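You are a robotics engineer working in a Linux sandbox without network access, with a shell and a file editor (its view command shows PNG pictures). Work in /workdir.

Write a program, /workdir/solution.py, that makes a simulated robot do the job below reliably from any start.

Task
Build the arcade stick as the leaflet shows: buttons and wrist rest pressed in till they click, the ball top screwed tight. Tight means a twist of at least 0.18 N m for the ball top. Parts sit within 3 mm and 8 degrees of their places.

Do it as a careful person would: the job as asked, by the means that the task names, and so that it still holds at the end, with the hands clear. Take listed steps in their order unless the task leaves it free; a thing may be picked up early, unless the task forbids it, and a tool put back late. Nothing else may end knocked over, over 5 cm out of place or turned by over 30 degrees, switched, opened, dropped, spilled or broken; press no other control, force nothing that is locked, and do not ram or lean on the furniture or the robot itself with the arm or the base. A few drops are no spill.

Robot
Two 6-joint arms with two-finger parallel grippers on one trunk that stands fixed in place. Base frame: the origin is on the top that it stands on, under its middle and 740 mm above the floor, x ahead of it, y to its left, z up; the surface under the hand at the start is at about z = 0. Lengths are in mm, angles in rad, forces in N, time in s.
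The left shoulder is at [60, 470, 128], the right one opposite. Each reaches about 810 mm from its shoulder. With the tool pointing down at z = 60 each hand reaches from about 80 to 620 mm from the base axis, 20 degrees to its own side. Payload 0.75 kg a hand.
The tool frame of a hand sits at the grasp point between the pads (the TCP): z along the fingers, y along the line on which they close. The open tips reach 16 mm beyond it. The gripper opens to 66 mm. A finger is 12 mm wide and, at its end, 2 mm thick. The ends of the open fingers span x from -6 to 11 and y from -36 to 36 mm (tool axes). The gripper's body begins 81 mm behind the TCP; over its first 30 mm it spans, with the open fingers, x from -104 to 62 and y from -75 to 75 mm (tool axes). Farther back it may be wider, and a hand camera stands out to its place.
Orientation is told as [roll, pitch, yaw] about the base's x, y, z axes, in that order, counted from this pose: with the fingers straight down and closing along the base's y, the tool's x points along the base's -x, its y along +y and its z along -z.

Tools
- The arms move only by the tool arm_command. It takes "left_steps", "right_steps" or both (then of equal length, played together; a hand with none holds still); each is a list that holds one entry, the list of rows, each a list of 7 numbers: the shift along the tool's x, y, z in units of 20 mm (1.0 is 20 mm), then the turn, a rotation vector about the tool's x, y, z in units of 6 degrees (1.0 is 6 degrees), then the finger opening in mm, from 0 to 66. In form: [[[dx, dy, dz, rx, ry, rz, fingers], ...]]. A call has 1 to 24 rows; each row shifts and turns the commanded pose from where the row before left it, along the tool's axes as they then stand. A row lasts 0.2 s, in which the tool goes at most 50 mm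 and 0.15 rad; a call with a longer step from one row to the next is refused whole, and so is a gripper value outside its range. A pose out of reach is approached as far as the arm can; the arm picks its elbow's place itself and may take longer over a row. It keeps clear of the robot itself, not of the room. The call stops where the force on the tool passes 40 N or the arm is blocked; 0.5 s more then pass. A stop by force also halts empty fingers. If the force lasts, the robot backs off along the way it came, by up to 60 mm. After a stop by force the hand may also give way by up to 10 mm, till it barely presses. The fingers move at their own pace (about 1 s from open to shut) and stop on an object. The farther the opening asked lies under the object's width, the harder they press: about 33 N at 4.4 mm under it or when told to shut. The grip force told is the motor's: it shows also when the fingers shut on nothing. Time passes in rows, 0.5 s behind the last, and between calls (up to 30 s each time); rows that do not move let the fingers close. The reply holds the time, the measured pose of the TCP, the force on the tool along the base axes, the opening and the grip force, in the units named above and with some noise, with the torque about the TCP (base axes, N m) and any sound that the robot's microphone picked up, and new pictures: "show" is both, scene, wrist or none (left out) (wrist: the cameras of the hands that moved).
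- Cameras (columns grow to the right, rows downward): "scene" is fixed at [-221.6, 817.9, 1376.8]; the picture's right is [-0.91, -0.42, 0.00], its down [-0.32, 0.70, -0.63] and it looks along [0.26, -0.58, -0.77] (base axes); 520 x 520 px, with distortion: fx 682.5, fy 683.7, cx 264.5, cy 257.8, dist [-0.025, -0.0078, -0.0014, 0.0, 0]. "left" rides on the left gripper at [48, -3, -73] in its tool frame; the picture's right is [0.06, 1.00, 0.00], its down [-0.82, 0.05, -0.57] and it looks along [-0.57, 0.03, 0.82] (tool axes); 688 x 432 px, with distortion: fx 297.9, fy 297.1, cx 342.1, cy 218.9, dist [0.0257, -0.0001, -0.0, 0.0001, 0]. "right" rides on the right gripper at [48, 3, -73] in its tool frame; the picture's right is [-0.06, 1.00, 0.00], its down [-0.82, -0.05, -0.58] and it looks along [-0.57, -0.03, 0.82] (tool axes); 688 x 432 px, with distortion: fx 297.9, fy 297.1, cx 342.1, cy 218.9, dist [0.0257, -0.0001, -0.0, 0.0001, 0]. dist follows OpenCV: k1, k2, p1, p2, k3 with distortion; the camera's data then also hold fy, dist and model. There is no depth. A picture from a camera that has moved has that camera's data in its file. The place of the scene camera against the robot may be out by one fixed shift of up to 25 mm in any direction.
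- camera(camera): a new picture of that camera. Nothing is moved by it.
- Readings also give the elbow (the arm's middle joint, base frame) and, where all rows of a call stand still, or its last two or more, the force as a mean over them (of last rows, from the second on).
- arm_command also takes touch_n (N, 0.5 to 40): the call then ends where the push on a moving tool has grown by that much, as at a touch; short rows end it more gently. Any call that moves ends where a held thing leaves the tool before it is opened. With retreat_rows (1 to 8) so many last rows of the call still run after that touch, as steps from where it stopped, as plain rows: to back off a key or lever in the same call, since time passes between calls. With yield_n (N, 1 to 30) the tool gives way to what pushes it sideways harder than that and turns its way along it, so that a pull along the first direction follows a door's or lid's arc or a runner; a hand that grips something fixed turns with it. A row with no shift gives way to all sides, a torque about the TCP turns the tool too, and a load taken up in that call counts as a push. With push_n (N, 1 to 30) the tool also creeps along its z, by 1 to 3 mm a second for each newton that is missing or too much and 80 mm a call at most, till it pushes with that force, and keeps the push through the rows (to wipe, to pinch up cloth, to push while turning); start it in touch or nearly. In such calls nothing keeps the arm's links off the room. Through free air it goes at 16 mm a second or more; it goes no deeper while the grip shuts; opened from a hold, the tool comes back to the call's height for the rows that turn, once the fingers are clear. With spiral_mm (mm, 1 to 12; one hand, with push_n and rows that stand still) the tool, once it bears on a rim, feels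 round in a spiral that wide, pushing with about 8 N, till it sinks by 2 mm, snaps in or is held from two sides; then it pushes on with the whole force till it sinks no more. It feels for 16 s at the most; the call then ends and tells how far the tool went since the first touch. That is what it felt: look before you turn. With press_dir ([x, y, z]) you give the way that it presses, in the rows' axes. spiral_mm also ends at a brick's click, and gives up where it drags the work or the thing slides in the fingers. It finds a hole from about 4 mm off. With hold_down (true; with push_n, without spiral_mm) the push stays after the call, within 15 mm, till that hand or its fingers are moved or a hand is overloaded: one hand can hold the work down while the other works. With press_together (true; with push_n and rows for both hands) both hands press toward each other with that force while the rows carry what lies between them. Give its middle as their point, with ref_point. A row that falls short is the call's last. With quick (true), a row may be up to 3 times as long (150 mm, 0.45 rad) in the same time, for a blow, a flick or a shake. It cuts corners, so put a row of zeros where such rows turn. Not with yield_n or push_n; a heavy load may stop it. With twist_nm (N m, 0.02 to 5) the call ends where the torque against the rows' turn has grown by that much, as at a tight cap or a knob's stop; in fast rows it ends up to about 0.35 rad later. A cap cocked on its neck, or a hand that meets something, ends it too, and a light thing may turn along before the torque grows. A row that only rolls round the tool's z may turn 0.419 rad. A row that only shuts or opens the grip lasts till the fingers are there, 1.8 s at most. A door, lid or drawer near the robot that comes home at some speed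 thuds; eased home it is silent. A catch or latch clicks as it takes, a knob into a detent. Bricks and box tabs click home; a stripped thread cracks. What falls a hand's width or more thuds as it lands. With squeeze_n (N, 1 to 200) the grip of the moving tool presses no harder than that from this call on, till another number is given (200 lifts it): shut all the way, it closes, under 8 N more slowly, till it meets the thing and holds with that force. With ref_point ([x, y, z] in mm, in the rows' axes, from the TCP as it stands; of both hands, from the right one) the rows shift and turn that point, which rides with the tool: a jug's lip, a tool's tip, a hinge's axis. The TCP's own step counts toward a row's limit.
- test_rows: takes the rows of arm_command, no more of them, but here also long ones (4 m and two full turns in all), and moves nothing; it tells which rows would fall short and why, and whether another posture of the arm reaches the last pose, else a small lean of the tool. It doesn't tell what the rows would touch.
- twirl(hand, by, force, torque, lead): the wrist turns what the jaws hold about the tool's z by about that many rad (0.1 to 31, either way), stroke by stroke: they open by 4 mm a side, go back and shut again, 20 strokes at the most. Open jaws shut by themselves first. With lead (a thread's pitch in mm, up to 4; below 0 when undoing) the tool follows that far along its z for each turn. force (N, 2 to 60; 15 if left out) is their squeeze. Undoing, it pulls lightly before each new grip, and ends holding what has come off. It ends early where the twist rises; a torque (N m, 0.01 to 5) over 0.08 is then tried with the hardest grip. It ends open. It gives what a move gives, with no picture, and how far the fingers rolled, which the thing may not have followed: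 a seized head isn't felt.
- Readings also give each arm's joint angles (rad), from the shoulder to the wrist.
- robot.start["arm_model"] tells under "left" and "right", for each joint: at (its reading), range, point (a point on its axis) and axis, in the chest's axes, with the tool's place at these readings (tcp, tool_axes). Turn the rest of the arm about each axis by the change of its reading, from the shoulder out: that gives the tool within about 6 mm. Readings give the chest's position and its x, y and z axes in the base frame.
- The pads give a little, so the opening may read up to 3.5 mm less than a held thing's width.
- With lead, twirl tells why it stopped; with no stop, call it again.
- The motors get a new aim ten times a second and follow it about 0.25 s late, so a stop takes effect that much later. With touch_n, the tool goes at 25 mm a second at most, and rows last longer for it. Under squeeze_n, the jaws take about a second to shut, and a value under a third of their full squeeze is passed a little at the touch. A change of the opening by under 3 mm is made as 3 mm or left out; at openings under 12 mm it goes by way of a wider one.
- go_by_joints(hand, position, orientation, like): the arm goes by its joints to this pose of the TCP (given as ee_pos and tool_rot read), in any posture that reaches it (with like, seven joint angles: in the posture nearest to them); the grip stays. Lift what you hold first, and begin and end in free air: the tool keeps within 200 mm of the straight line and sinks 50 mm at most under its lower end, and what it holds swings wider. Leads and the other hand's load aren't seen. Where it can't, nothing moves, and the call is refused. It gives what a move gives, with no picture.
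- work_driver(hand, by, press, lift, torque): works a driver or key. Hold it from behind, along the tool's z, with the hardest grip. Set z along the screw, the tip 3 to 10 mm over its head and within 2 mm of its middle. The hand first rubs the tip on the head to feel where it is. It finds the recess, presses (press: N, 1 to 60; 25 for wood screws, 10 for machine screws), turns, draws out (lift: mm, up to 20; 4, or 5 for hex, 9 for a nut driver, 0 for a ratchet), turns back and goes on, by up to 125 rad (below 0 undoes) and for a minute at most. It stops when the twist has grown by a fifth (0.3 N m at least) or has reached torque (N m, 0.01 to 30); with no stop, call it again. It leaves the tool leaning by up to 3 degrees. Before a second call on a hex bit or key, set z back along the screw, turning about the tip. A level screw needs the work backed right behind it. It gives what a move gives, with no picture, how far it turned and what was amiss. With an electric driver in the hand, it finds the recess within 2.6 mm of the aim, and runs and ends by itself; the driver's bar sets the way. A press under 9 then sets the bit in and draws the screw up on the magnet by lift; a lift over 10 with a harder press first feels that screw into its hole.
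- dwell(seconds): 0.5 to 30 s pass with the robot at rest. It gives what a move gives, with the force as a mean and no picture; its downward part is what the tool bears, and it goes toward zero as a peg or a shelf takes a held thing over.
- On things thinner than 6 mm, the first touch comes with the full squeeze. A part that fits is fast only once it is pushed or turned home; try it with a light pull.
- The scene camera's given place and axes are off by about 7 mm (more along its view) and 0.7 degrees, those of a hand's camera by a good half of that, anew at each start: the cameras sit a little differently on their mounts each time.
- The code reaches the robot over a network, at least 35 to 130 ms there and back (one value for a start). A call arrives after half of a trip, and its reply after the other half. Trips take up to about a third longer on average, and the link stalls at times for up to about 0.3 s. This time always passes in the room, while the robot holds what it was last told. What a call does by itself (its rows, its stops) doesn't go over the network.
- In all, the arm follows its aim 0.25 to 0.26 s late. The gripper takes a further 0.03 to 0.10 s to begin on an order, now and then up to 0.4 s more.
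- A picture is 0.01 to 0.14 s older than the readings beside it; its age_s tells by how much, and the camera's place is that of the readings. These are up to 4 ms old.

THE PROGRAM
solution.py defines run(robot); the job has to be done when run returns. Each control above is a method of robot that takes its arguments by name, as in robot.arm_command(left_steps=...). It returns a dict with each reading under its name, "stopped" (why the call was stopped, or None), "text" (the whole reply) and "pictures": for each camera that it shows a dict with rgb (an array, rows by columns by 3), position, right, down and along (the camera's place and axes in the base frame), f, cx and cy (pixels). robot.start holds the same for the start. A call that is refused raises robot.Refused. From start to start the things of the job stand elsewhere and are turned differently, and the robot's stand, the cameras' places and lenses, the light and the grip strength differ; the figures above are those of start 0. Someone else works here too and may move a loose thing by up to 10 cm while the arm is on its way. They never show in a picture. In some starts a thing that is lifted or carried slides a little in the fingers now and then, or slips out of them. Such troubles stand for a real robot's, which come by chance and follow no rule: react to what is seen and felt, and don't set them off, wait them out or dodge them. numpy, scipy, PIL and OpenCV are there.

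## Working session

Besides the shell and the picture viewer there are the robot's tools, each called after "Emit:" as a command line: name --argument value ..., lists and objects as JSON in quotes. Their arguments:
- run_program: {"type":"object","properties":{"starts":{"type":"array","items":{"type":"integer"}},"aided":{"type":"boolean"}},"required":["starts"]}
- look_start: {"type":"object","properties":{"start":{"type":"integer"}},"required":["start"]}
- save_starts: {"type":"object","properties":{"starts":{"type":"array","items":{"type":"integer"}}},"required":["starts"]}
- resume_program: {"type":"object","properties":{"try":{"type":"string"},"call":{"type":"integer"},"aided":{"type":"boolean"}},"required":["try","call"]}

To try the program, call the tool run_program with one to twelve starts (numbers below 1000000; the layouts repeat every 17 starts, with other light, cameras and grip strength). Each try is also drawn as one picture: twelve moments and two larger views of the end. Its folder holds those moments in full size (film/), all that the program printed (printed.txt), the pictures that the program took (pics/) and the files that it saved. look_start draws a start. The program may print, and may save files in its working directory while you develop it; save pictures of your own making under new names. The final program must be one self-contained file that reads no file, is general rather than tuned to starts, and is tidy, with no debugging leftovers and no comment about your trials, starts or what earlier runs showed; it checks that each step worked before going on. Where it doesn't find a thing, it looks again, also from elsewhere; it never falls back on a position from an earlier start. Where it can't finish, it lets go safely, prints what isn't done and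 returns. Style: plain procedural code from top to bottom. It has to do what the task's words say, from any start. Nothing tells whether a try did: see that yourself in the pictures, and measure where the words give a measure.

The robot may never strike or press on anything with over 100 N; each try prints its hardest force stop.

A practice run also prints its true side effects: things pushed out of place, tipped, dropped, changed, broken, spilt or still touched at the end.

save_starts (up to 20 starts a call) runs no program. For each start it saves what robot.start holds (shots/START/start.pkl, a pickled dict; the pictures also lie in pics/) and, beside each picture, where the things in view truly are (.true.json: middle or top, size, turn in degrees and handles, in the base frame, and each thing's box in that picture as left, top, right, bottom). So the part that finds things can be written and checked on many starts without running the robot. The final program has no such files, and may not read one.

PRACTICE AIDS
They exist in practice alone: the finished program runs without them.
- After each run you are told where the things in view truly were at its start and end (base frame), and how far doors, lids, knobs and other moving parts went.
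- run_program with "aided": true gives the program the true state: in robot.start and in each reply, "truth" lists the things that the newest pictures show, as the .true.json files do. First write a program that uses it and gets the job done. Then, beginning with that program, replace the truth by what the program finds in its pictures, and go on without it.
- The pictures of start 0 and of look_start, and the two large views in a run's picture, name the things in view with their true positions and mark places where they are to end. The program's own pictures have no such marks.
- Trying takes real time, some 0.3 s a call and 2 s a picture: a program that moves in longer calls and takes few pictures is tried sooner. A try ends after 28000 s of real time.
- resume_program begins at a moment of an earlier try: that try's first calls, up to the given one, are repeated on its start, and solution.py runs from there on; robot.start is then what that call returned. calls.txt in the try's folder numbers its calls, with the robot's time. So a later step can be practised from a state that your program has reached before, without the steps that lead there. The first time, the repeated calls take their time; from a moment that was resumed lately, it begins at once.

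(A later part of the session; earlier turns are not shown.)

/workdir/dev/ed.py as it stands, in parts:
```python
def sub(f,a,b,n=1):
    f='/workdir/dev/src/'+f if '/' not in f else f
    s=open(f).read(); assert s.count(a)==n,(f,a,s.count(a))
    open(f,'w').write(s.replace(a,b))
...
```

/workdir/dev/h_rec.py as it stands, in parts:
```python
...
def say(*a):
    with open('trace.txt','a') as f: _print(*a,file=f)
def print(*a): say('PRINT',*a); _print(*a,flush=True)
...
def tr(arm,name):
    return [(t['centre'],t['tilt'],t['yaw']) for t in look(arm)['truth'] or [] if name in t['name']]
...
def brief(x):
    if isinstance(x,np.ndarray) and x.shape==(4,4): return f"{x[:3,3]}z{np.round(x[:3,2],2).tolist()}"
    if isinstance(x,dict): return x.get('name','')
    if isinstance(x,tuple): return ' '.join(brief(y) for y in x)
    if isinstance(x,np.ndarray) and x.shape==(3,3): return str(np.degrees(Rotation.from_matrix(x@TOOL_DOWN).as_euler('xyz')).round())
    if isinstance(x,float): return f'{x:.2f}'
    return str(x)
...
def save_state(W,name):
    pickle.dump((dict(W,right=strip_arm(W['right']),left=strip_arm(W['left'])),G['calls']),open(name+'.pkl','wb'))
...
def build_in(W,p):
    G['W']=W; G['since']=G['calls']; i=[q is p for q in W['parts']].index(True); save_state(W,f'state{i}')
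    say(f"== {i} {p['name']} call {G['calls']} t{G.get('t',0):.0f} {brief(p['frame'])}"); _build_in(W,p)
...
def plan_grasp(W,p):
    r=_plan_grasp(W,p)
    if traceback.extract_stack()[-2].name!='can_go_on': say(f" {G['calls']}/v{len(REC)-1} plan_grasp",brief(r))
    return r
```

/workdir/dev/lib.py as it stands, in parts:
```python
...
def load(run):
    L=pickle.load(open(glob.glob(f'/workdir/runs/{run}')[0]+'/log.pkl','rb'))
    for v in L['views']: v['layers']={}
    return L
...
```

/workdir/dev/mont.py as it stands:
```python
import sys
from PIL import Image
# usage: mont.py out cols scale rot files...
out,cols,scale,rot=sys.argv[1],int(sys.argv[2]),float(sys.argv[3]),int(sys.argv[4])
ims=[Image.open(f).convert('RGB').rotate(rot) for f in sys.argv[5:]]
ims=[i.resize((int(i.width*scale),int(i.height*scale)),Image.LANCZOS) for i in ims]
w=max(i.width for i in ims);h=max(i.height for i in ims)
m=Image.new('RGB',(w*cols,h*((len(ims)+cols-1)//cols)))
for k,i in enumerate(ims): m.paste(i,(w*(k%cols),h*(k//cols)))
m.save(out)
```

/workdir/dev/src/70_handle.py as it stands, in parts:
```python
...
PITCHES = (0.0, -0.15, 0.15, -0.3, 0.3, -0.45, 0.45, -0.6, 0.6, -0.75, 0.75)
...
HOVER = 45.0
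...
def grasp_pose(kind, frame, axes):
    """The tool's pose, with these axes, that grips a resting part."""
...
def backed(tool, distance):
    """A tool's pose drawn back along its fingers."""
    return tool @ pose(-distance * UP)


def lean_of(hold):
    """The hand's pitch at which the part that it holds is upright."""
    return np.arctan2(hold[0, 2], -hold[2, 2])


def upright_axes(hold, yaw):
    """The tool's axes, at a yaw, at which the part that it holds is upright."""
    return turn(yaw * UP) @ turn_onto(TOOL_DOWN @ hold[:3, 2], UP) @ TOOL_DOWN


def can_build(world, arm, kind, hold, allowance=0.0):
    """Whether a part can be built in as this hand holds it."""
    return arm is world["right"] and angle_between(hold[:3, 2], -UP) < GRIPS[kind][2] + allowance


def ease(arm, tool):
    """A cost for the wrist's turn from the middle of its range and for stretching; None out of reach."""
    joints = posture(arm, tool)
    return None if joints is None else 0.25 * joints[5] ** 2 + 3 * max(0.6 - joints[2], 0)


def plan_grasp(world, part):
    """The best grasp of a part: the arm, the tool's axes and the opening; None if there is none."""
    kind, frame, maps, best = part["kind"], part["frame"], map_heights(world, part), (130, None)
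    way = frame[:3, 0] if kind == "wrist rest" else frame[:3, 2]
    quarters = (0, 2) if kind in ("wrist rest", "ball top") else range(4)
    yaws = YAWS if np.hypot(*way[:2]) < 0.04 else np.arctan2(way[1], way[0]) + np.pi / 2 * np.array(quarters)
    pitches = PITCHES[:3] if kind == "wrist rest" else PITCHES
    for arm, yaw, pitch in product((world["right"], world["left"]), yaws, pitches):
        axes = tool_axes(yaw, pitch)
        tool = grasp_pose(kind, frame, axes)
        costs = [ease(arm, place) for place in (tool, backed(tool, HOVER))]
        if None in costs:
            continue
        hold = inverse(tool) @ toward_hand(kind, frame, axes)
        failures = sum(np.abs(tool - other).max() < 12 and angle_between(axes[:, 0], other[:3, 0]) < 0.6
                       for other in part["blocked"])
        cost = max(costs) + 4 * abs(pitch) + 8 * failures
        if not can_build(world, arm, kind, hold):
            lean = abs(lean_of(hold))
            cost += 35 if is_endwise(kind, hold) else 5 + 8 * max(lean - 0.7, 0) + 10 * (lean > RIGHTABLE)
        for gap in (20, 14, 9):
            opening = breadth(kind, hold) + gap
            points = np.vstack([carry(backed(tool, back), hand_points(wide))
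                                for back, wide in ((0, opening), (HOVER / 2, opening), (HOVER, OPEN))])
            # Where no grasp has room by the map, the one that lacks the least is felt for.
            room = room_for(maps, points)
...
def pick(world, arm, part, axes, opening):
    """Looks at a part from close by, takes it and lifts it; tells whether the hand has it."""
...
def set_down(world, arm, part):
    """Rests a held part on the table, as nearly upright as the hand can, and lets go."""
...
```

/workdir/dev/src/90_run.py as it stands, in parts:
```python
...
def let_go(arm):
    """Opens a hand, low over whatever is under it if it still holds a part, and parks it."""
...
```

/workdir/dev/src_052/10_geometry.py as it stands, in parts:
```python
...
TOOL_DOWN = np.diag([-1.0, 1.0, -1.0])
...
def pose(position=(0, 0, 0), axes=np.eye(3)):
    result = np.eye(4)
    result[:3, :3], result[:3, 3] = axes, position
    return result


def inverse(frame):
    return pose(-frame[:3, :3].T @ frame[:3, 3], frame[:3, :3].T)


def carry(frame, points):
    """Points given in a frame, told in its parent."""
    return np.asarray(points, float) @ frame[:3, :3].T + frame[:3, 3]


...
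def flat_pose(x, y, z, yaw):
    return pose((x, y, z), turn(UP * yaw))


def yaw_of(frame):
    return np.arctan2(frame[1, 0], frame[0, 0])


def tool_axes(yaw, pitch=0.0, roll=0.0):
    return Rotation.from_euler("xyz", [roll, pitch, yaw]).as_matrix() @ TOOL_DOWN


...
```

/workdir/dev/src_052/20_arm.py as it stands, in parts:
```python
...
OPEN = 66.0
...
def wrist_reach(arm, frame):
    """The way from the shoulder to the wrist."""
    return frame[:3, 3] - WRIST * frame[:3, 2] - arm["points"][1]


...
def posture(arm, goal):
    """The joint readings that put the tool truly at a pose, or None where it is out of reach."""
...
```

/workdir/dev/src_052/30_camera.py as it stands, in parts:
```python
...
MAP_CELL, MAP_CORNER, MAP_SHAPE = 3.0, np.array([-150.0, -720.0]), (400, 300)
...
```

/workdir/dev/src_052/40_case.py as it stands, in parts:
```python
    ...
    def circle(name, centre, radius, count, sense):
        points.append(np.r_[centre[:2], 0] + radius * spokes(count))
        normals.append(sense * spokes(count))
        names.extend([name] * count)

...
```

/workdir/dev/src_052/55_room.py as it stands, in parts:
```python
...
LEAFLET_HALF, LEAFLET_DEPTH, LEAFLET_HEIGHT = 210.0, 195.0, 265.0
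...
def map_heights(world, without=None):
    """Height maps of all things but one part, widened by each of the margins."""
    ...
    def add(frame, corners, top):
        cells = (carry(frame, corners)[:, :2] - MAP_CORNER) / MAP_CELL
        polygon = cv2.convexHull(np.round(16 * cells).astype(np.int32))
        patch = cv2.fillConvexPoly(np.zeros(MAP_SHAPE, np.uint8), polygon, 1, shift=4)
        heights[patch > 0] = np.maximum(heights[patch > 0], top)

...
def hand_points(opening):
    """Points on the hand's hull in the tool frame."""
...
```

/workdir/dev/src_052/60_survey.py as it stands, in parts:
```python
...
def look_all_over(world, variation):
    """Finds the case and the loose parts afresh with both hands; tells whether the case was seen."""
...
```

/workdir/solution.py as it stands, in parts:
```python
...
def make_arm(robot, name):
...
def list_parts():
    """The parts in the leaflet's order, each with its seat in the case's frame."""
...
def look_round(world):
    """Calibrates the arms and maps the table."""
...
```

```bash
cd /workdir && R=runs/066_start243/pics; python3 dev/mont.py pics/chk243.png 2 1 180 $R/405_right.png $R/408_right.png $R/542_right.png $R/545_right.png $R/548_right.png $R/555_right.png; sed -n 476,500p runs/066_start243/calls.txt | cut -c1-200; cat dev/lib.py; cat dev/h_rec.py
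```

```text
476 822.6 s arm_command
477 822.8 s camera
478 831.3 s arm_command
479 833.0 s arm_command
480 835.4 s arm_command
481 836.7 s arm_command
482 837.8 s arm_command
483 839.0 s arm_command
484 842.9 s arm_command
485 845.7 s arm_command
486 846.5 s go_by_joints
487 848.2 s arm_command
488 853.7 s arm_command
489 856.0 s arm_command
490 856.1 s camera
491 861.6 s arm_command
492 864.1 s arm_command
493 864.2 s camera
494 867.3 s arm_command
495 869.0 s arm_command
496 869.1 s camera
497 870.2 s arm_command
498 872.7 s arm_command
499 874.7 s arm_command
500 876.0 s arm_command
import glob,pickle,json,sys,os,time
exec(''.join(open(f).read() for f in sorted(glob.glob('/workdir/dev/src/*.py'))))
np.set_printoptions(precision=1,suppress=True,linewidth=200)
def load(run):
    L=pickle.load(open(glob.glob(f'/workdir/runs/{run}')[0]+'/log.pkl','rb'))
    for v in L['views']: v['layers']={}
    return L
def save(name,img): cv2.imwrite(name,cv2.cvtColor(np.clip(img,0,255).astype(np.uint8),cv2.COLOR_RGB2BGR))
def truth_of(n):
    s=pickle.load(open(f'/workdir/shots/{n%17}/start.pkl','rb')); return s
def crop_fit(v,part,frame,size=200,half=None,search=2):
    c=project(v,frame[:3,3])[0]; pts,nr=outline(v,part['kind'],frame); px=project(v,carry(frame,pts))
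    half=half or max(14,np.abs(px-c).max()*1.35); k=size/2/half
    M=np.array([[k,0,size/2-k*c[0]],[0,k,size/2-k*c[1]]]); im=cv2.warpAffine(v['picture']['rgb'],M,(size,size),flags=cv2.INTER_CUBIC)
    (p,f,n),sh=match_outline(v,part,frame,search)
    for q in px: cv2.circle(im,tuple(np.round(M@[*q,1]).astype(int).tolist()),1,(255,255,255),-1)
    for q in f: cv2.circle(im,tuple(np.round(M@[*q,1]).astype(int).tolist()),1,(255,0,255),-1)
    return im
def grid(ims,cols):
    ims=list(ims)+[ims[0]*0]*(-len(ims)%cols); return np.vstack([np.hstack(ims[i:i+cols]) for i in range(0,len(ims),cols)])
def moves(L,a,b):
    for m in L['moves']:
        if a<=m['call']<=b:
            arm=L['arms'][m['arm']]; t=forward(arm,m['q1']+arm['offsets'])[0]; s=''
            if m['goal'] is not None: g=forward(arm,m['goal']+arm['offsets'])[0]; s=f"miss{(t-g)[:3,3]} dq{(m['q1']-m['goal'])*1000} mv{((m['q1']-m['q0'])*1000).round()}"
            print(m['call'],m['arm'][0],'/'.join(m['by'][-3:]),m['ok'],'A'*m['adrift'],t[:3,3],'F',m['F'],s)
def pic_view(W,path):
    """a view from a saved picture of a plain run, with the calibration of a recorded run of the same start"""
    arm=W['left' if 'left' in os.path.basename(path) else 'right']; d=json.load(open(path[:-4]+'.json'))
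    d['rgb']=cv2.cvtColor(cv2.imread(path),cv2.COLOR_BGR2RGB)
    read=pose(d['position'],square([d['right'],d['down'],d['along']]))@inverse(arm['given_mount'])
    reach=wrist_reach(arm,read); side=arm['axes'][0][2]; h=np.arctan2(reach[1],reach[0]); yaw=np.arctan2(-read[0,1],read[1,1])
    arm['joints']=solve_joints(arm,read,[side*h,0.2,1.5,0,1.4,side*wrapped(h-yaw)]); arm['width']=66.
    return make_view(arm,d)


# ---- dev recorder
import pickle,time,traceback,os
np.set_printoptions(precision=1,suppress=True,linewidth=200)
REC=[]; G={'calls':0}
def look(arm):
    reply = arm["robot"].camera(camera=arm["name"])
    v=make_view(arm, reply["pictures"][arm["name"]])
    v['truth']=reply.get('truth'); v['n']=len(REC); v['call']=G['calls']
    v['offsets']=arm['offsets'].copy(); v['by']=traceback.extract_stack()[-2].name
    if 'W' in G:
        v['case']=G['W']['case']; v['parts']=[{k:(x.copy() if hasattr(x,'copy') else x) for k,x in p.items()} for p in G['W']['parts']]
    REC.append(v); return v
def strip_arm(a): return {k:v for k,v in a.items() if k not in('robot','reply')}
def dump(robot,**more):
    A={}
    for v in REC: A.setdefault(v['arm']['name'],strip_arm(v['arm']))
    pickle.dump(dict(start=robot.start,views=[dict(v,arm=A[v['arm']['name']],layers={}) for v in REC],arms=A,**more),open('log.pkl','wb'))
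_print=print
def say(*a):
    with open('trace.txt','a') as f: _print(*a,file=f)
def print(*a): say('PRINT',*a); _print(*a,flush=True)
def miss(arm,goal):
    t=tool_pose(arm); return np.r_[t[:3,3]-goal[:3,3],np.degrees(turn_vector(t[:3,:3]@goal[:3,:3].T))]
def told(arm,n=260):
    r=arm['reply']; return f"F{arm['force']} w{arm['width']} "+' '.join(l for l in r['text'].split('\n') if not any(k in l for k in('_ee_pos','_tool_rot','_wrist_force','_ft_torque','_width','_gripper_force','joint angles','_elbow','chest','time_s','truth','mean force','joints allow')))[:n]
def tr(arm,name):
    return [(t['centre'],t['tilt'],t['yaw']) for t in look(arm)['truth'] or [] if name in t['name']]
class Counted:
    def __init__(s,r): s.r=r; s.start=r.start; s.Refused=r.Refused
    def __getattr__(s,k):
        def call(**kw):
            G['calls']+=1
            if G['calls']-G.get('since',0)>G.get('limit',330): raise KeyError('too many calls')
            r=getattr(s.r,k)(**kw); G['t']=r.get('time_s',G.get('t',0))
            for l in [l for l in r.get('text','').splitlines() if l.startswith('heard') or 'approached as far' in l]+([r['stopped']] if r.get('stopped') else []): say('   !',G['calls'],k,l[:150])
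            return r
        return call
def brief(x):
    if isinstance(x,np.ndarray) and x.shape==(4,4): return f"{x[:3,3]}z{np.round(x[:3,2],2).tolist()}"
    if isinstance(x,dict): return x.get('name','')
    if isinstance(x,tuple): return ' '.join(brief(y) for y in x)
    if isinstance(x,np.ndarray) and x.shape==(3,3): return str(np.degrees(Rotation.from_matrix(x@TOOL_DOWN).as_euler('xyz')).round())
    if isinstance(x,float): return f'{x:.2f}'
    return str(x)
def trace(name,show=None):
    f=globals()[name]
    def g(*a,**k):
        r=f(*a,**k); s=brief(r) if show is None else show(r,*a)
        if s is not None: say(f" {G['calls']}/v{len(REC)-1} {name}",s)
        return r
    globals()[name]=g
for n in('look_closely','measure_hold','install','is_seated','find_case_again','plan_setting','find_hole','follow_case','make_fast','screw_home'): trace(n)
trace('search',lambda r,W,p:brief(p['frame']))
trace('pick',lambda r,W,a,p,*_:f"{r} w{a['width']} {brief(p['hold'])}")
trace('inspect_ball',lambda r,W,p:f"{r} {brief(p['hold'])}")
trace('slide_in',lambda r,a:f"{tool_pose(a)[:3,3]} {told(a,500)}")
trace('see_case',lambda r,W,v,*_:'None' if r is None else f"{(r-W['case'])[:3,3]} {np.degrees(turn_vector(r[:3,:3]@W['case'][:3,:3].T))}")
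trace('lower',lambda r,a,t,*_:f"{r} {miss(a,t)} F{a['force']}")
trace('feel_for_seat',lambda r,a:f"{tool_pose(a)[:3,3]} {told(a,500)}")
trace('drag_clear',lambda r,W,a,p,*_:f"{r} {brief(p['frame'])}" if r else None)
trace('press',lambda r,W,*_:f"{r}")
trace('travel',lambda r,W,a,g,*_:None if r else f"FAILED {a['name']} {brief(g)}")
trace('twist',lambda r,a,h,ang:f"{r} {ang:.2f} q6 {a['joints'][5]:.2f} T {a['twist']:.2f} w{a['width']} {tool_pose(a)[:3,3]} F{a['force']}")
trace('stroke',lambda r,a,p,*_:f"{r} proud {p['proud']:.2f}")
MOVES=[]
_send=send
def send(arm,rows,**o):
    q=arm['joints'].copy(); aim=arm['aim'].copy(); ad=arm['adrift']; ok=_send(arm,rows,**o)
    MOVES.append(dict(arm=arm['name'],q0=q,aim=aim,q1=arm['joints'].copy(),o=o,n=len(rows),ok=ok,adrift=ad,call=G['calls'],F=arm['force'],goal=G.pop('goal',None),by=[f.name for f in traceback.extract_stack()[-4:-1]],lead=arm['lead'].copy()))
    return ok
_aim_for=aim_for
def aim_for(arm,goal,*a): G['goal']=goal; return _aim_for(arm,goal,*a)
def save_state(W,name):
    pickle.dump((dict(W,right=strip_arm(W['right']),left=strip_arm(W['left'])),G['calls']),open(name+'.pkl','wb'))
_build_in=build_in
def build_in(W,p):
    G['W']=W; G['since']=G['calls']; i=[q is p for q in W['parts']].index(True); save_state(W,f'state{i}')
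    say(f"== {i} {p['name']} call {G['calls']} t{G.get('t',0):.0f} {brief(p['frame'])}"); _build_in(W,p)
def load_state(robot,path):
    W,G['calls']=pickle.load(open(path,'rb')); G['since']=G['calls']
    for n in('right','left'): W[n]['robot']=robot; W[n]['reply']=robot.start
    for p in W['parts']: p.setdefault('proud',0.0)
    W['board'][2,3]=7.5
    G['W']=W; return W
_run=run
def run(robot):
    robot=Counted(robot); t0=time.time()
    try: (globals().get('experiment') or _run)(robot)
    finally:
        say('end',G['calls'],G.get('t'),round(time.time()-t0)); W=G.get('W',{}); dump(robot,moves=MOVES,case=W.get('case'),clutter=W.get('clutter'),board=W.get('board'))
_plan_grasp=plan_grasp
def plan_grasp(W,p):
    r=_plan_grasp(W,p)
    if traceback.extract_stack()[-2].name!='can_go_on': say(f" {G['calls']}/v{len(REC)-1} plan_grasp",brief(r))
    return r
```

View /workdir/pics/chk243.png

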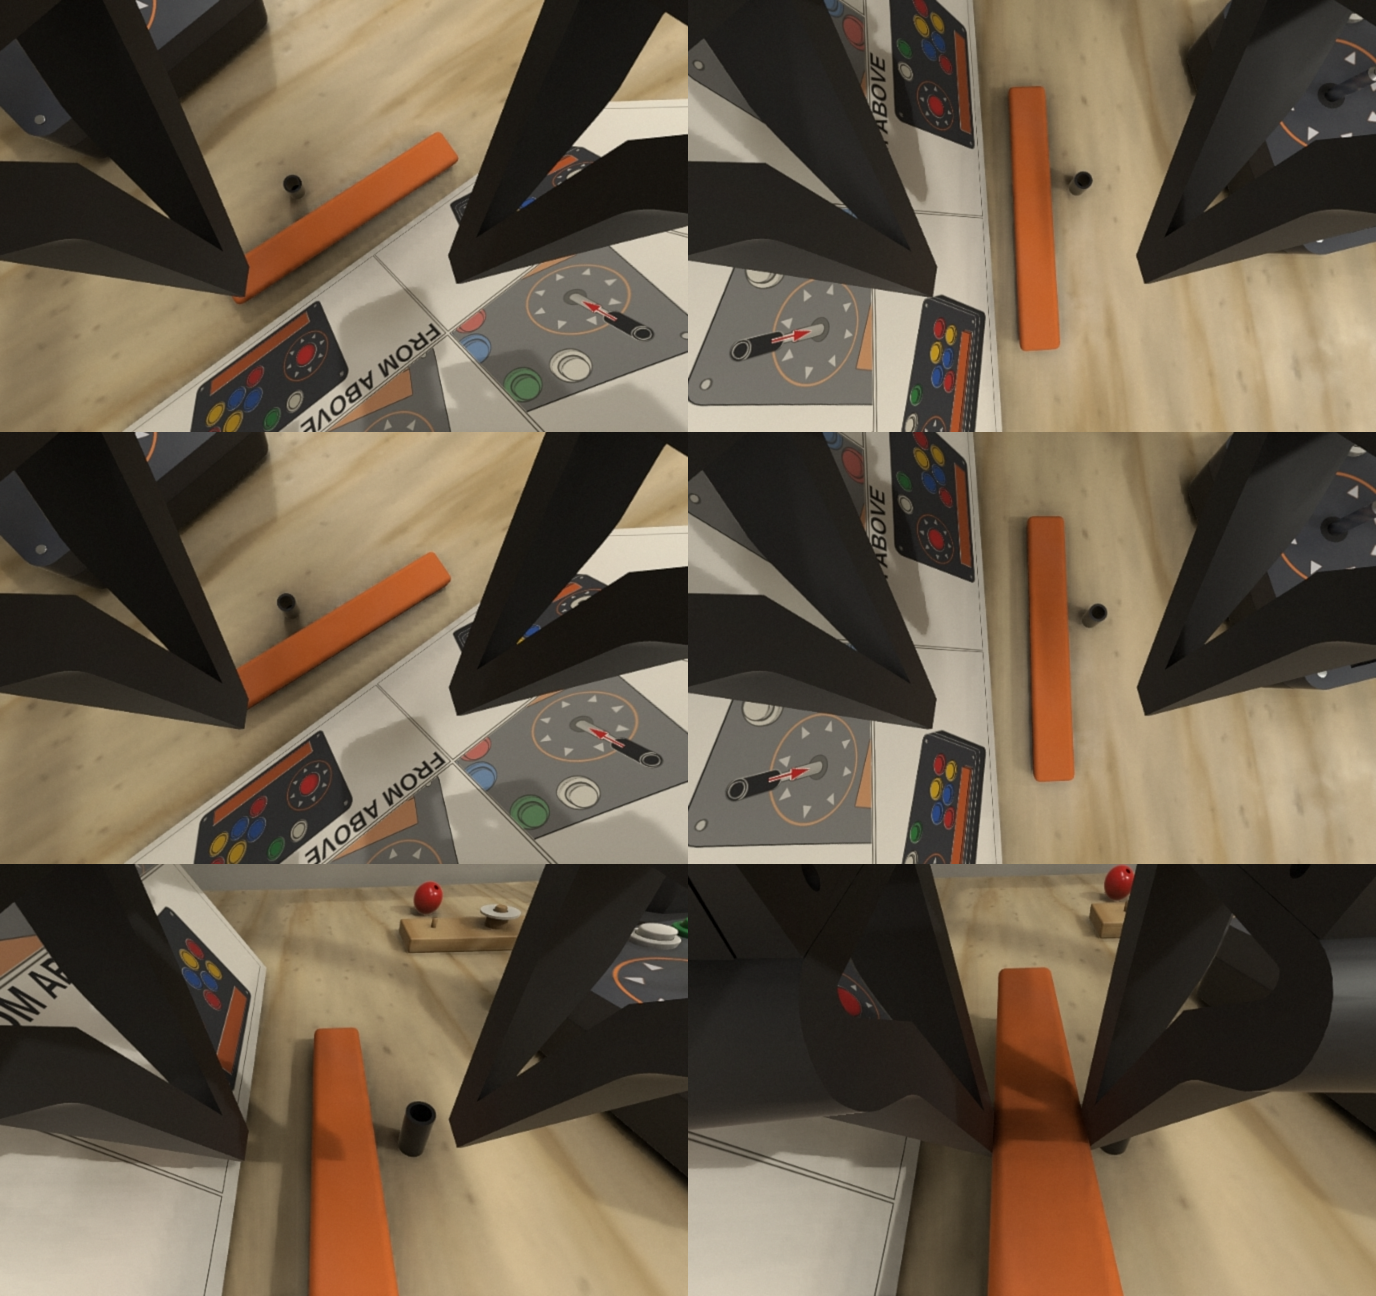

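```bash
cd /workdir && cat > dev/h_s.py <<'E'

def experiment(robot):
    parts = list_parts()
    W = {"right": make_arm(robot, "right"), "left": make_arm(robot, "left"), "case lost": False, "parts": parts,
             "rest": next(part for part in parts if part["kind"] == "wrist rest")}
    look_round(W); G['W']=W; save_state(W,'state0')
    say(brief(W['rest']['frame'])); plan_grasp(W,W['rest'])
E
cat dev/build.sh; dev/build.sh dev/h_rec.py dev/h_s.py; tail -3 solution.py
```

```text
#!/bin/bash
cd /workdir; cat dev/src/*.py "$@" > solution.py; python3 -m py_compile solution.py && rm -rf __pycache__
             "rest": next(part for part in parts if part["kind"] == "wrist rest")}
    look_round(W); G['W']=W; save_state(W,'state0')
    say(brief(W['rest']['frame'])); plan_grasp(W,W['rest'])
```

Emit:
run_program --starts '[243]' --aided true

```text
start 243: the program ran to its end; ended at 63 s after 39 calls; force stops 0; side effects: none; picture: runs/067_start243/film.png
truly, at the start (base frame, mm): arcade stick case middle [208.0, -194.0, 44.0], turned -170.0 degrees; lever sleeve middle [450.0, -146.0, 13.0], turned 126.0 degrees; dust disc middle [291.0, -387.0, 28.0], turned -93.0 degrees; arcade button middle [206.0, 116.0, 12.0], turned -7.0 degrees; arcade button middle [353.0, 62.0, 12.0], turned -24.0 degrees; arcade button middle [395.0, -206.0, 12.0], turned 156.0 degrees; arcade button middle [464.0, 90.0, 12.0], turned -9.0 degrees; arcade button middle [242.0, 21.0, 12.0], turned -110.0 degrees; menu button middle [306.0, 131.0, 12.0], turned -117.0 degrees; menu button middle [348.0, -49.0, 12.0], turned -121.0 degrees; wrist rest middle [487.0, -127.0, 8.0], turned -91.0 degrees; ball top middle [337.0, -478.0, 17.0], turned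 -13.0 degrees; solid state drive middle [325.0, 232.0, 54.0], turned -90.0 degrees; peg holder middle [292.0, -387.0, 17.0], turned -93.0 degrees; solid state drive middle [325.0, 275.0, 54.0], turned -90.0 degrees; processor middle [240.0, 255.0, 28.0], turned -90.0 degrees
truly, at the end (base frame, mm): arcade stick case middle [208.0, -194.0, 44.0], turned -170.0 degrees; lever sleeve middle [450.0, -146.0, 13.0], turned 126.0 degrees; dust disc middle [291.0, -387.0, 28.0], turned -93.0 degrees; arcade button middle [206.0, 116.0, 12.0], turned -7.0 degrees; arcade button middle [353.0, 62.0, 12.0], turned -24.0 degrees; arcade button middle [395.0, -206.0, 12.0], turned 156.0 degrees; arcade button middle [464.0, 90.0, 12.0], turned -9.0 degrees; arcade button middle [427.0, 173.0, 12.0], turned 15.0 degrees; arcade button middle [242.0, 21.0, 12.0], turned -110.0 degrees; menu button middle [306.0, 131.0, 12.0], turned -117.0 degrees; menu button middle [348.0, -49.0, 12.0], turned -121.0 degrees; wrist rest middle [487.0, -127.0, 8.0], turned -91.0 degrees; ball top middle [337.0, -478.0, 17.0], turned -13.0 degrees; memory bar middle [285.0, 405.0, 31.0], turned -90.0 degrees; memory bar middle [285.0, 365.0, 31.0], turned -90.0 degrees; thumb nut middle [277.0, 318.0, 29.0], turned -90.0 degrees
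```

```bash
cd /workdir && cp dev/plain_062.py solution.py; d=$(ls -d runs/*_start243 | tail -1); echo $d; cat $d/trace.txt
```

```text
runs/067_start243
[ 483.8 -117.7    8. ]z[0.0, 0.0, 1.0]
 39/v16 plan_grasp None
end 39 62.7 43
```

```bash
cd /workdir && cat > dev/t40.py <<'E'
exec(open('/workdir/dev/lib.py').read())
W,_=pickle.load(open('/workdir/runs/067_start243/state0.pkl','rb'))
part=W['rest']; kind='wrist rest'; frame=part['frame']; maps=map_heights(W,part); way=frame[:3,0]
print(frame[:3,3],np.degrees(yaw_of(frame)), W['right']['offsets']*57.3, W['right']['points'][1])
for arm,yaw,pitch in product((W['right'],W['left']),np.arctan2(way[1],way[0])+np.pi*np.array([0,1]),PITCHES[:3]):
    axes=tool_axes(yaw,pitch); tool=grasp_pose(kind,frame,axes)
    costs=[ease(arm,p) for p in (tool,backed(tool,HOVER))]
    pts=np.vstack([carry(backed(tool,b),hand_points(w)) for b,w in((0,38),(HOVER/2,38),(HOVER,OPEN))])
    cells=np.round((pts[:,:2]-MAP_CORNER)/MAP_CELL).astype(int); c=pts[:,2]-maps[0][cells[:,1],cells[:,0]]
    print(arm['name'],round(np.degrees(yaw)),pitch,costs,np.linalg.norm(wrist_reach(arm,backed(tool,HOVER))).round(),c.min().round(),pts[c.argmin()])
im=cv2.applyColorMap(np.uint8(np.clip(maps[0],0,255)),cv2.COLORMAP_JET)
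c=((frame[:2,3]-MAP_CORNER)/MAP_CELL).astype(int); cv2.circle(im,tuple(c.tolist()),2,(255,255,255),-1)
cv2.imwrite('/workdir/pics/map243.png',cv2.resize(im[::-1],None,fx=2.5,fy=2.5,interpolation=cv2.INTER_NEAREST))
E
python3 dev/t40.py
```

```text
[ 483.8 -117.7    8. ] 90.24205479145058 [ 0.6 -0.2  0.1  1.3 -1.  -1.7] [  60.  -470.1  127.9]
right 90 0.0 [np.float64(0.17989943878577377), np.float64(0.17993485934577633)] 570.0 -76.0 [ 520.7 -115.8   44.4]
right 90 -0.15 [np.float64(0.2196298716457284), np.float64(0.21807626037257588)] 547.0 -62.0 [ 521.9 -118.    57.9]
right 90 0.15 [np.float64(0.15880356728416437), None] 594.0 -62.0 [ 521.9 -117.1   57.9]
right 270 0.0 [np.float64(1.3046202903328996), np.float64(1.3047069565059306)] 567.0 -63.0 [ 521.9 -117.6   57.4]
right 270 -0.15 [np.float64(1.367564084554773), None] 590.0 -62.0 [ 521.9 -117.2   57.9]
right 270 0.15 [np.float64(1.2016608656977021), np.float64(1.205577123039693)] 543.0 -62.0 [ 521.9 -118.    57.9]
left 90 0.0 [None, None] 735.0 -76.0 [ 520.7 -115.8   44.4]
left 90 -0.15 [None, None] 766.0 -62.0 [ 521.9 -118.    57.9]
left 90 0.15 [None, None] 705.0 -62.0 [ 521.9 -117.1   57.9]
left 270 0.0 [None, None] 740.0 -63.0 [ 521.9 -117.6   57.4]
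left 270 -0.15 [None, None] 709.0 -62.0 [ 521.9 -117.2   57.9]
left 270 0.15 [None, None] 771.0 -62.0 [ 521.9 -118.    57.9]
```

View /workdir/pics/map243.png

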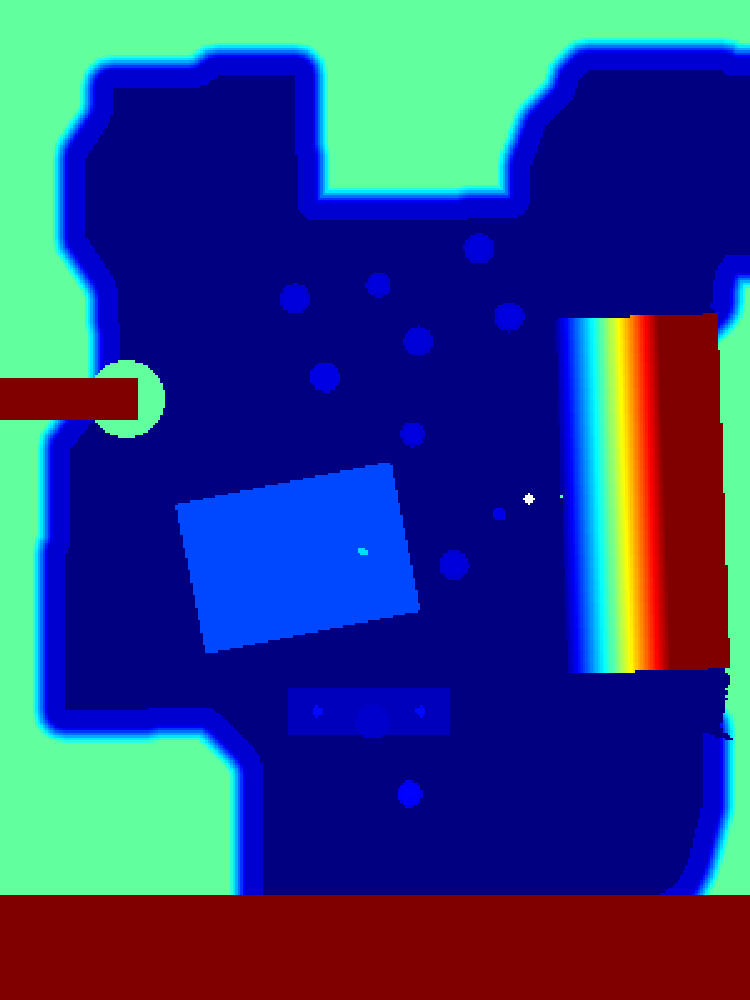

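```bash
cd /workdir && grep -n "along < 0" dev/src/*.py; cat dev/timeline.py; cat > dev/t41.py <<'E'
exec(open('/workdir/dev/lib.py').read())
W,_=pickle.load(open('/workdir/runs/067_start243/state0.pkl','rb'))
c=W['clutter']; r,k=np.round((np.array([-117,522])-MAP_CORNER[::-1])/MAP_CELL).astype(int); print(c[r-1:r+2,k-2:k+3]); c[r-2:r+3,k-2:k+1]=0
for p in W['parts']:
    if p is not W['rest']: p['frame']=None
for x in (400,430,460,490):
    print(x,end=': ')
    for y in range(-120,121,30):
        W['rest']['frame']=flat_pose(x,y,8,np.pi/2); g=plan_grasp(W,W['rest'])
        print(y,'--' if g is None else g[0]['name'][0]+str(np.degrees(Rotation.from_matrix(g[1]@TOOL_DOWN).as_euler('xyz')).round()[1]),end=' | ')
    print()
E
python3 dev/t41.py; for d in runs/06[2-6]_start2*; do echo $d $(ls $d/pics/*_right.png | wc -l) $(ls $d/pics/*_left.png | wc -l) $(grep -c go_by $d/calls.txt); done
```

```text
dev/src/55_room.py:35:        heights[(along > -90) & (along < 0) & (np.abs(across) < LEAFLET_HALF + 40)] = 0
import json,glob,os,sys
r=sys.argv[1]; a=int(sys.argv[2]) if len(sys.argv)>2 else 0; b=int(sys.argv[3]) if len(sys.argv)>3 else 10**6
L=[l.split() for l in open(r+'/calls.txt')]
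F=[f for f in sorted(glob.glob(r+'/pics/*.json'),key=lambda f:int(os.path.basename(f).split('_')[0])) if not os.path.basename(f).startswith('000')]
prev=0; row=[]; i=0
for n,t,_,k in L:
    t=float(t)
    if k=='camera':
        d=json.load(open(F[i])); 
        if a<=int(n)<=b: print(' '.join(row),f'| cam {n} t{t:.0f}',os.path.basename(F[i])[:-5],[round(x) for x in d['position']])
        row=[]; i+=1
    else: row.append(f'{t-prev:.1f}'+('J' if k!='arm_command' else ''))
    prev=t
[[  0.    0.    0.   13.8  19.8]
 [  0.    0.  120.   14.   20. ]
 [  0.    0.    8.2  14.2  20.2]]
400: -120 r0.0 | -90 r0.0 | -60 r0.0 | -30 r0.0 | 0 l-9.0 | 30 l0.0 | 60 l0.0 | 90 l0.0 | 120 l0.0 | 
430: -120 r0.0 | -90 r0.0 | -60 r0.0 | -30 r-9.0 | 0 r9.0 | 30 l-9.0 | 60 l0.0 | 90 l0.0 | 120 l0.0 | 
460: -120 r0.0 | -90 r0.0 | -60 r-9.0 | -30 r9.0 | 0 -- | 30 l9.0 | 60 l-9.0 | 90 l0.0 | 120 l0.0 | 
490: -120 r0.0 | -90 r-9.0 | -60 r9.0 | -30 -- | 0 -- | 30 -- | 60 l9.0 | 90 l-9.0 | 120 l-9.0 | 
runs/062_start224 57 11 4
runs/062_start225 56 11 7
runs/062_start226 63 15 5
runs/062_start227 59 11 5
runs/063_start228 58 15 4
runs/063_start229 66 20 4
runs/063_start230 64 15 4
runs/063_start231 57 15 4
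runs/064_start232 58 15 4
runs/064_start233 57 15 4
runs/064_start234 56 15 4
runs/064_start235 56 13 4
runs/065_start236 61 13 5
runs/065_start237 66 13 4
runs/065_start238 61 13 4
runs/065_start239 67 19 5
runs/066_start240 64 14 4
runs/066_start241 61 15 5
runs/066_start242 68 18 6
runs/066_start243 110 23 5
```

```bash
cd /workdir && cat dev/ed.py && python3 - <<'E'
exec(open('/workdir/dev/ed.py').read())
sub('55_room.py','(along > -90) & (along < 0) & (np.abs(across) < LEAFLET_HALF + 40)','(along > -90) & (along <= 0) & (np.abs(across) < LEAFLET_HALF + 40)')
sub('70_handle.py','pitches = PITCHES[:3] if kind == "wrist rest" else PITCHES','pitches = PITCHES[:7] if kind == "wrist rest" else PITCHES')
sub('70_handle.py','''        cost = max(costs) + 4 * abs(pitch) + 8 * failures
''','''        # The hand leans far over the wrist rest only where it can take it no other way.
        cost = max(costs) + 4 * abs(pitch) + 8 * failures + 60 * (kind == "wrist rest" and abs(pitch) > 0.2)
''')
E
python3 dev/t41.py; cat > dev/h_s.py <<'E'

def experiment(robot):
    global plan_setting
    parts = list_parts()
    W = {"right": make_arm(robot, "right"), "left": make_arm(robot, "left"), "case lost": False, "parts": parts,
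             "rest": next(part for part in parts if part["kind"] == "wrist rest")}
    look_round(W); G['W']=W; save_state(W,'state0')
    part,arm=W['rest'],W['right']
    for _ in range(3):
        yaw=yaw_of(part['frame']); yaw=yaw if yaw>0 else yaw+np.pi
        if pick(W,arm,part,tool_axes(yaw,-0.45),49): break
    keep=plan_setting
    def forced(W,arm,part):
        axes=upright_axes(part['hold'],np.pi/2); return pose(np.array([478,2,8.3])-axes@part['hold'][:3,3],axes)
    plan_setting=forced; set_down(W,arm,part); plan_setting=keep
    say('truth',tr(arm,'wrist rest'))
    look_all_over(W,0.0); build_in(W,part); part['built']=True
    for a in (W['right'],W['left']): let_go(a)
E
dev/build.sh dev/h_rec.py dev/h_s.py
```

```text
def sub(f,a,b,n=1):
    f='/workdir/dev/src/'+f if '/' not in f else f
    s=open(f).read(); assert s.count(a)==n,(f,a,s.count(a))
    open(f,'w').write(s.replace(a,b))
def fn(f,name,new):
    """replace a top-level function"""
    import re
    f='/workdir/dev/src/'+f; s=open(f).read(); i=s.index('\ndef '+name+'(')+1
    m=re.search(r'\n\n\n(?=\S)|\n*\Z',s[i:]); j=i+m.start()
    if new: s=s[:i]+new.strip('\n')+s[j:]
    else: s=s[:i]+s[j:].lstrip('\n')
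    open(f,'w').write(s)
[[  0.    0.    0.   13.8  19.8]
 [  0.    0.  120.   14.   20. ]
 [  0.    0.    8.2  14.2  20.2]]
400: -120 r0.0 | -90 r0.0 | -60 r0.0 | -30 r0.0 | 0 l-9.0 | 30 l0.0 | 60 l0.0 | 90 l0.0 | 120 l0.0 | 
430: -120 r0.0 | -90 r0.0 | -60 r0.0 | -30 r-9.0 | 0 r9.0 | 30 l-9.0 | 60 l0.0 | 90 l0.0 | 120 l0.0 | 
460: -120 r0.0 | -90 r0.0 | -60 r-9.0 | -30 r9.0 | 0 l-17.0 | 30 l9.0 | 60 l-9.0 | 90 l0.0 | 120 l0.0 | 
490: -120 r0.0 | -90 r-9.0 | -60 r9.0 | -30 -- | 0 -- | 30 -- | 60 l9.0 | 90 l-9.0 | 120 l-9.0 | 
```

Emit:
run_program --starts '[236,239]' --aided true

```text
start 236: the program ran to its end; ended at 239 s after 150 calls; force stops 0; side effects: none; picture: runs/068_start236/film.png
truly, at the start (base frame, mm): arcade stick case middle [302.0, -168.0, 44.0], turned -92.0 degrees; lever sleeve middle [180.0, -285.0, 13.0], turned -26.0 degrees; dust disc middle [320.0, -347.0, 28.0], turned -90.0 degrees; arcade button middle [225.0, 29.0, 12.0], turned -170.0 degrees; arcade button middle [304.0, 10.0, 12.0], turned 177.0 degrees; arcade button middle [363.0, 66.0, 12.0], turned 36.0 degrees; arcade button middle [466.0, 166.0, 12.0], turned 62.0 degrees; arcade button middle [101.0, 39.0, 12.0], turned 141.0 degrees; arcade button middle [162.0, 136.0, 12.0], turned 89.0 degrees; menu button middle [135.0, -67.0, 12.0], turned 64.0 degrees; menu button middle [245.0, 104.0, 12.0], turned -174.0 degrees; wrist rest middle [461.0, -96.0, 8.0], turned -103.0 degrees; ball top middle [368.0, -411.0, 16.0], turned -115.0 degrees; peg holder middle [320.0, -347.0, 17.0], turned -90.0 degrees; solid state drive middle [325.0, 232.0, 54.0], turned -90.0 degrees; solid state drive middle [325.0, 275.0, 54.0], turned -90.0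 degrees
truly, at the end (base frame, mm): arcade stick case middle [302.0, -168.0, 44.0], turned -92.0 degrees; lever sleeve middle [180.0, -285.0, 13.0], turned -26.0 degrees; dust disc middle [320.0, -347.0, 28.0], turned -90.0 degrees; arcade button middle [225.0, 29.0, 12.0], turned -170.0 degrees; arcade button middle [304.0, 10.0, 12.0], turned 177.0 degrees; arcade button middle [363.0, 66.0, 12.0], turned 36.0 degrees; arcade button middle [466.0, 166.0, 12.0], turned 62.0 degrees; arcade button middle [101.0, 39.0, 12.0], turned 141.0 degrees; arcade button middle [162.0, 136.0, 12.0], turned 89.0 degrees; menu button middle [135.0, -67.0, 12.0], turned 64.0 degrees; menu button middle [245.0, 104.0, 12.0], turned -174.0 degrees; wrist rest middle [236.0, -167.0, 54.0], turned -92.0 degrees; ball top middle [368.0, -411.0, 16.0], turned -115.0 degrees; memory bar middle [285.0, 405.0, 31.0], turned -90.0 degrees; memory bar middle [285.0, 365.0, 31.0], turned -90.0 degrees; thumb nut middle [277.0, 318.0, 29.0], turned -90.0 degrees

start 239: the program crashed; ended at 152 s after 93 calls; force stops 0; side effects: arcade rest is still touched; picture: runs/068_start239/film.png
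truly, at the start (base frame, mm): arcade stick case middle [267.0, -155.0, 44.0], turned -89.0 degrees; lever sleeve middle [319.0, -327.0, 13.0], turned 133.0 degrees; dust disc middle [294.0, -390.0, 28.0], turned -62.0 degrees; arcade button middle [128.0, 25.0, 12.0], turned 14.0 degrees; arcade button middle [416.0, 53.0, 12.0], turned -150.0 degrees; arcade button middle [369.0, 115.0, 12.0], turned 174.0 degrees; arcade button middle [203.0, 22.0, 12.0], turned 77.0 degrees; arcade button middle [307.0, 172.0, 12.0], turned 129.0 degrees; arcade button middle [272.0, 44.0, 12.0], turned 30.0 degrees; menu button middle [148.0, 138.0, 12.0], turned -100.0 degrees; menu button middle [470.0, 142.0, 12.0], turned -42.0 degrees; wrist rest middle [439.0, -151.0, 8.0], turned -103.0 degrees; ball top middle [449.0, -297.0, 16.0], turned -145.0 degrees; solid state drive middle [325.0, 232.0, 54.0], turned -90.0 degrees; solid state drive middle [325.0, 275.0, 54.0], turned -90.0 degrees; processor middle [240.0, 255.0, 28.0], turned -90.0 degrees
truly, at the end (base frame, mm): arcade stick case middle [267.0, -155.0, 44.0], turned -89.0 degrees; lever sleeve middle [319.0, -327.0, 13.0], turned 133.0 degrees; dust disc middle [294.0, -390.0, 28.0], turned -62.0 degrees; arcade button middle [128.0, 25.0, 12.0], turned 14.0 degrees; arcade button middle [416.0, 53.0, 12.0], turned -150.0 degrees; arcade button middle [369.0, 115.0, 12.0], turned 174.0 degrees; arcade button middle [203.0, 22.0, 12.0], turned 77.0 degrees; arcade button middle [307.0, 172.0, 12.0], turned 129.0 degrees; arcade button middle [272.0, 44.0, 12.0], turned 30.0 degrees; menu button middle [148.0, 138.0, 12.0], turned -100.0 degrees; menu button middle [470.0, 142.0, 12.0], turned -42.0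 degrees; wrist rest middle [473.0, 3.0, 35.0], turned -90.0 degrees; ball top middle [449.0, -297.0, 16.0], turned -145.0 degrees; leaflet middle [596.0, -176.0, 133.0], turned -91.0 degrees; peg holder middle [294.0, -390.0, 17.0], turned -62.0 degrees; solid state drive middle [325.0, 232.0, 54.0], turned -90.0 degrees
Traceback (most recent call last):
  File "solution.py", line 2312, in run
    try: (globals().get('experiment') or _run)(robot)
         ~~~~~~~~~~~~~~~~~~~~~~~~~~~~~~~~~~~~~^^^^^^^
  File "solution.py", line 2336, in experiment
    look_all_over(W,0.0); build_in(W,part); part['built']=True
                          ~~~~~~~~^^^^^^^^
  File "solution.py", line 2302, in build_in
    say(f"== {i} {p['name']} call {G['calls']} t{G.get('t',0):.0f} {brief(p['frame'])}"); _build_in(W,p)
                                                                                          ~~~~~~~~~^^^^^
  File "solution.py", line 2185, in build_in
    put_away(world, arm, taken)
    ~~~~~~~~^^^^^^^^^^^^^^^^^^^
  File "solution.py", line 1783, in put_away
    raise Unfinished(f"the {part['name']} could not be set down")
<run_path>.Unfinished: the wrist rest could not be set down
```

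```bash
cd /workdir && cp dev/plain_062.py solution.py; for n in 236 239; do d=$(ls -d runs/*_start$n | tail -1); echo $d; cut -c1-220 $d/trace.txt; done
```

```text
runs/068_start236
 43/v17 look_closely [ 455.6 -100.5    8. ]z[0.0, 0.0, 1.0]
 48/v17 pick True w26.8 [ 6.5  0.  13.4]z[-0.44, 0.0, -0.9]
 49/v18 measure_hold [ 4.2  0.1 18.1]z[-0.43, 0.0, -0.9]
 55/v18 lower True [ 0.1  0.1 -0.6  0.1 -0.   0.3] F[ 6.3  6.5 -1.6]
truth [([482.0, 4.0, 8.0], 0, -90.0)]
 82/v29 follow_case True
== 8 wrist rest call 82 t134 [476.    1.4   8. ]z[0.0, 0.0, 1.0]
 82/v29 plan_grasp left [  0. -26. -90.] 49.00
 85/v30 look_closely [477.9   1.6   8. ]z[0.0, 0.0, 1.0]
 93/v30 pick True w26.8 [ 4.2  0.  14.1]z[-0.43, -0.0, -0.9]
 94/v31 measure_hold [ 0.4  0.  18. ]z[-0.43, -0.0, -0.9]
 94/v31 plan_setting [162.    7.4  24.7]z[-0.0, -0.43, -0.9]
 100/v31 lower True [-0.8  0.6 -0.3  0.3 -0.  -0.2] F[ 1.3 -0.6  1.4]
 103/v31 plan_grasp right [ 0.  0. 90.] 49.00
 106/v32 look_closely [161.    7.2   8. ]z[0.0, 0.0, 1.0]
 111/v32 pick True w26.8 [ 3.9  0.  14.5]z[-0.0, -0.0, -1.0]
 114/v33 measure_hold [ 4.8  0.  13.4]z[-0.0, -0.0, -1.0]
 114/v33 see_case [ 0.5  0.8 -0.2] [0.1 0.3 0. ]
 124/v33 lower False [-0.2  0.1  2.   0.3  0.1  0.1] F[-0.1  0.   6.9]
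 129/v33 slide_in [ 232.5 -160.6   68.6] F[-0.9 -8.2  7.8] w28.0 
 132/v33 install True
 134/v34 see_case [ 0.8  0.5 -0. ] [-0.   0.5  0.1]
 134/v34 is_seated True
   ! 143 arm_command heard: snap
 144/v34 press True
 144/v34 make_fast True
end 150 238.8 120
runs/068_start239
 42/v17 look_closely [ 443.8 -155.5    8. ]z[0.0, 0.0, 1.0]
 47/v17 pick True w26.7 [ 5.7  0.  13.1]z[-0.44, -0.0, -0.9]
 48/v18 measure_hold [ 2.1 -0.  17.3]z[-0.43, -0.01, -0.9]
 54/v18 lower True [-0.4 -0.1 -1.8  0.1 -0.1 -0. ] F[-1.2 -0.2  3.4]
truth [([472.0, 3.0, 8.0], 0, -90.0)]
 81/v29 follow_case True
== 8 wrist rest call 81 t130 [477.7  -1.    8. ]z[0.0, 0.0, 1.0]
 81/v29 plan_grasp left [ 0. 26. 90.] 43.00
 85/v30 look_closely [476.2   2.3   8. ]z[0.0, 0.0, 1.0]
 90/v30 pick True w26.7 [ 2.3  0.  12.9]z[0.43, -0.01, -0.9]
 91/v31 measure_hold [-2.   0.  14.2]z[0.44, -0.01, -0.9]
 91/v31 plan_setting None
 92/v32 measure_hold [-2.8  0.1 14.4]z[0.44, -0.01, -0.9]
 92/v32 plan_setting None
 93/v33 measure_hold [-2.9  0.1 14.5]z[0.44, -0.01, -0.9]
 93/v33 plan_setting None
end 93 151.4 88
```

```bash
cd /workdir && cat > dev/t42.py <<'E'
exec(open('/workdir/dev/lib.py').read())
seen=set()
files=sorted(glob.glob('/workdir/runs/0[4-6]*/state8.pkl'))[::-1]
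for f in files:
    n=int(f.split('start')[1].split('/')[0])
    if n%17 in seen: continue
    seen.add(n%17)
    W,_=pickle.load(open(f,'rb')); part=W['rest']; out=[]
    for p in W['parts'][:8]: p['built'],p['frame']=True,None
    for x,y in((440,0),(465,0),(450,40)):
        part['frame']=flat_pose(x,y,8,np.pi/2); part['hold']=None; g=plan_grasp(W,part)
        if g is None: out.append('no grasp'); continue
        arm,axes,_=g; tool=grasp_pose('wrist rest',part['frame'],axes); part['hold']=inverse(tool)@part['frame']; part['frame']=None
        arm['joints']=posture(arm,backed(tool,HOVER)); arm['width']=27.
        if can_build(W,arm,'wrist rest',part['hold']): out.append('direct'); continue
        t=plan_setting(W,arm,part); out.append(f"{arm['name'][0]} {np.degrees(lean_of(part['hold'])):.0f} "+('NONE' if t is None else str(t[:2,3].round())))
    print(n%17,f[14:26],out,flush=True)
E
python3 dev/t42.py
```

```text
1 068_start239 ['r -17 [ 426. -121.]', 'l -17 [138.  25.]', 'l -9 [138.  23.]']
15 068_start236 ['l -17 [138.  25.]', 'l -17 [138.  25.]', 'l -9 [138.  23.]']
5 051_start192 ['l -17 [186.  24.]', 'r -17 [210.  24.]', 'l -9 [187.  23.]']
0 051_start187 ['l 17 [213.  19.]', 'no grasp', 'l -9 [211.  23.]']
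14 051_start184 ['r -17 [210.  24.]', 'r -17 [210.  24.]', 'l -9 [162.  23.]']
10 048_start180 ['r -17 [ 450. -145.]', 'l -17 [209.  24.]', 'l -9 [211.  24.]']
3 048_start173 ['l -17 [138.  25.]', 'l -17 [138.  25.]', 'l -9 [138.  23.]']
9 047_start179 ['l -17 [138.  25.]', 'r -17 [ 450. -145.]', 'l -9 [138.  23.]']
8 047_start178 ['r -17 [210.  24.]', 'l -17 [210.  24.]', 'l -9 [211.  23.]']
2 047_start172 ['l -17 [162.  25.]', 'l -17 [162.  25.]', 'l -9 [162.  23.]']
13 046_start183 ['l -17 [162.  25.]', 'l -17 [162.  25.]', 'l -9 [162.  23.]']
4 046_start174 ['l -17 [282.   0.]', 'l -17 [282.   0.]', 'l -9 [283.  -1.]']
16 046_start169 ['l -17 [138.  25.]', 'l -17 [138.  25.]', 'l -9 [138.  23.]']
6 045_start159 ['l -17 [138.  25.]', 'l -17 [138.  25.]', 'l -9 [138.  23.]']
12 041_start148 ['l -17 NONE', 'l -17 NONE', 'l -9 NONE']
11 041_start147 ['l -17 [138.  25.]', 'l -17 [138.  25.]', 'l -9 [138.  23.]']
7 040_start143 ['l -17 [138.  25.]', 'l -17 [138.  25.]', 'l -9 [138.  23.]']
```

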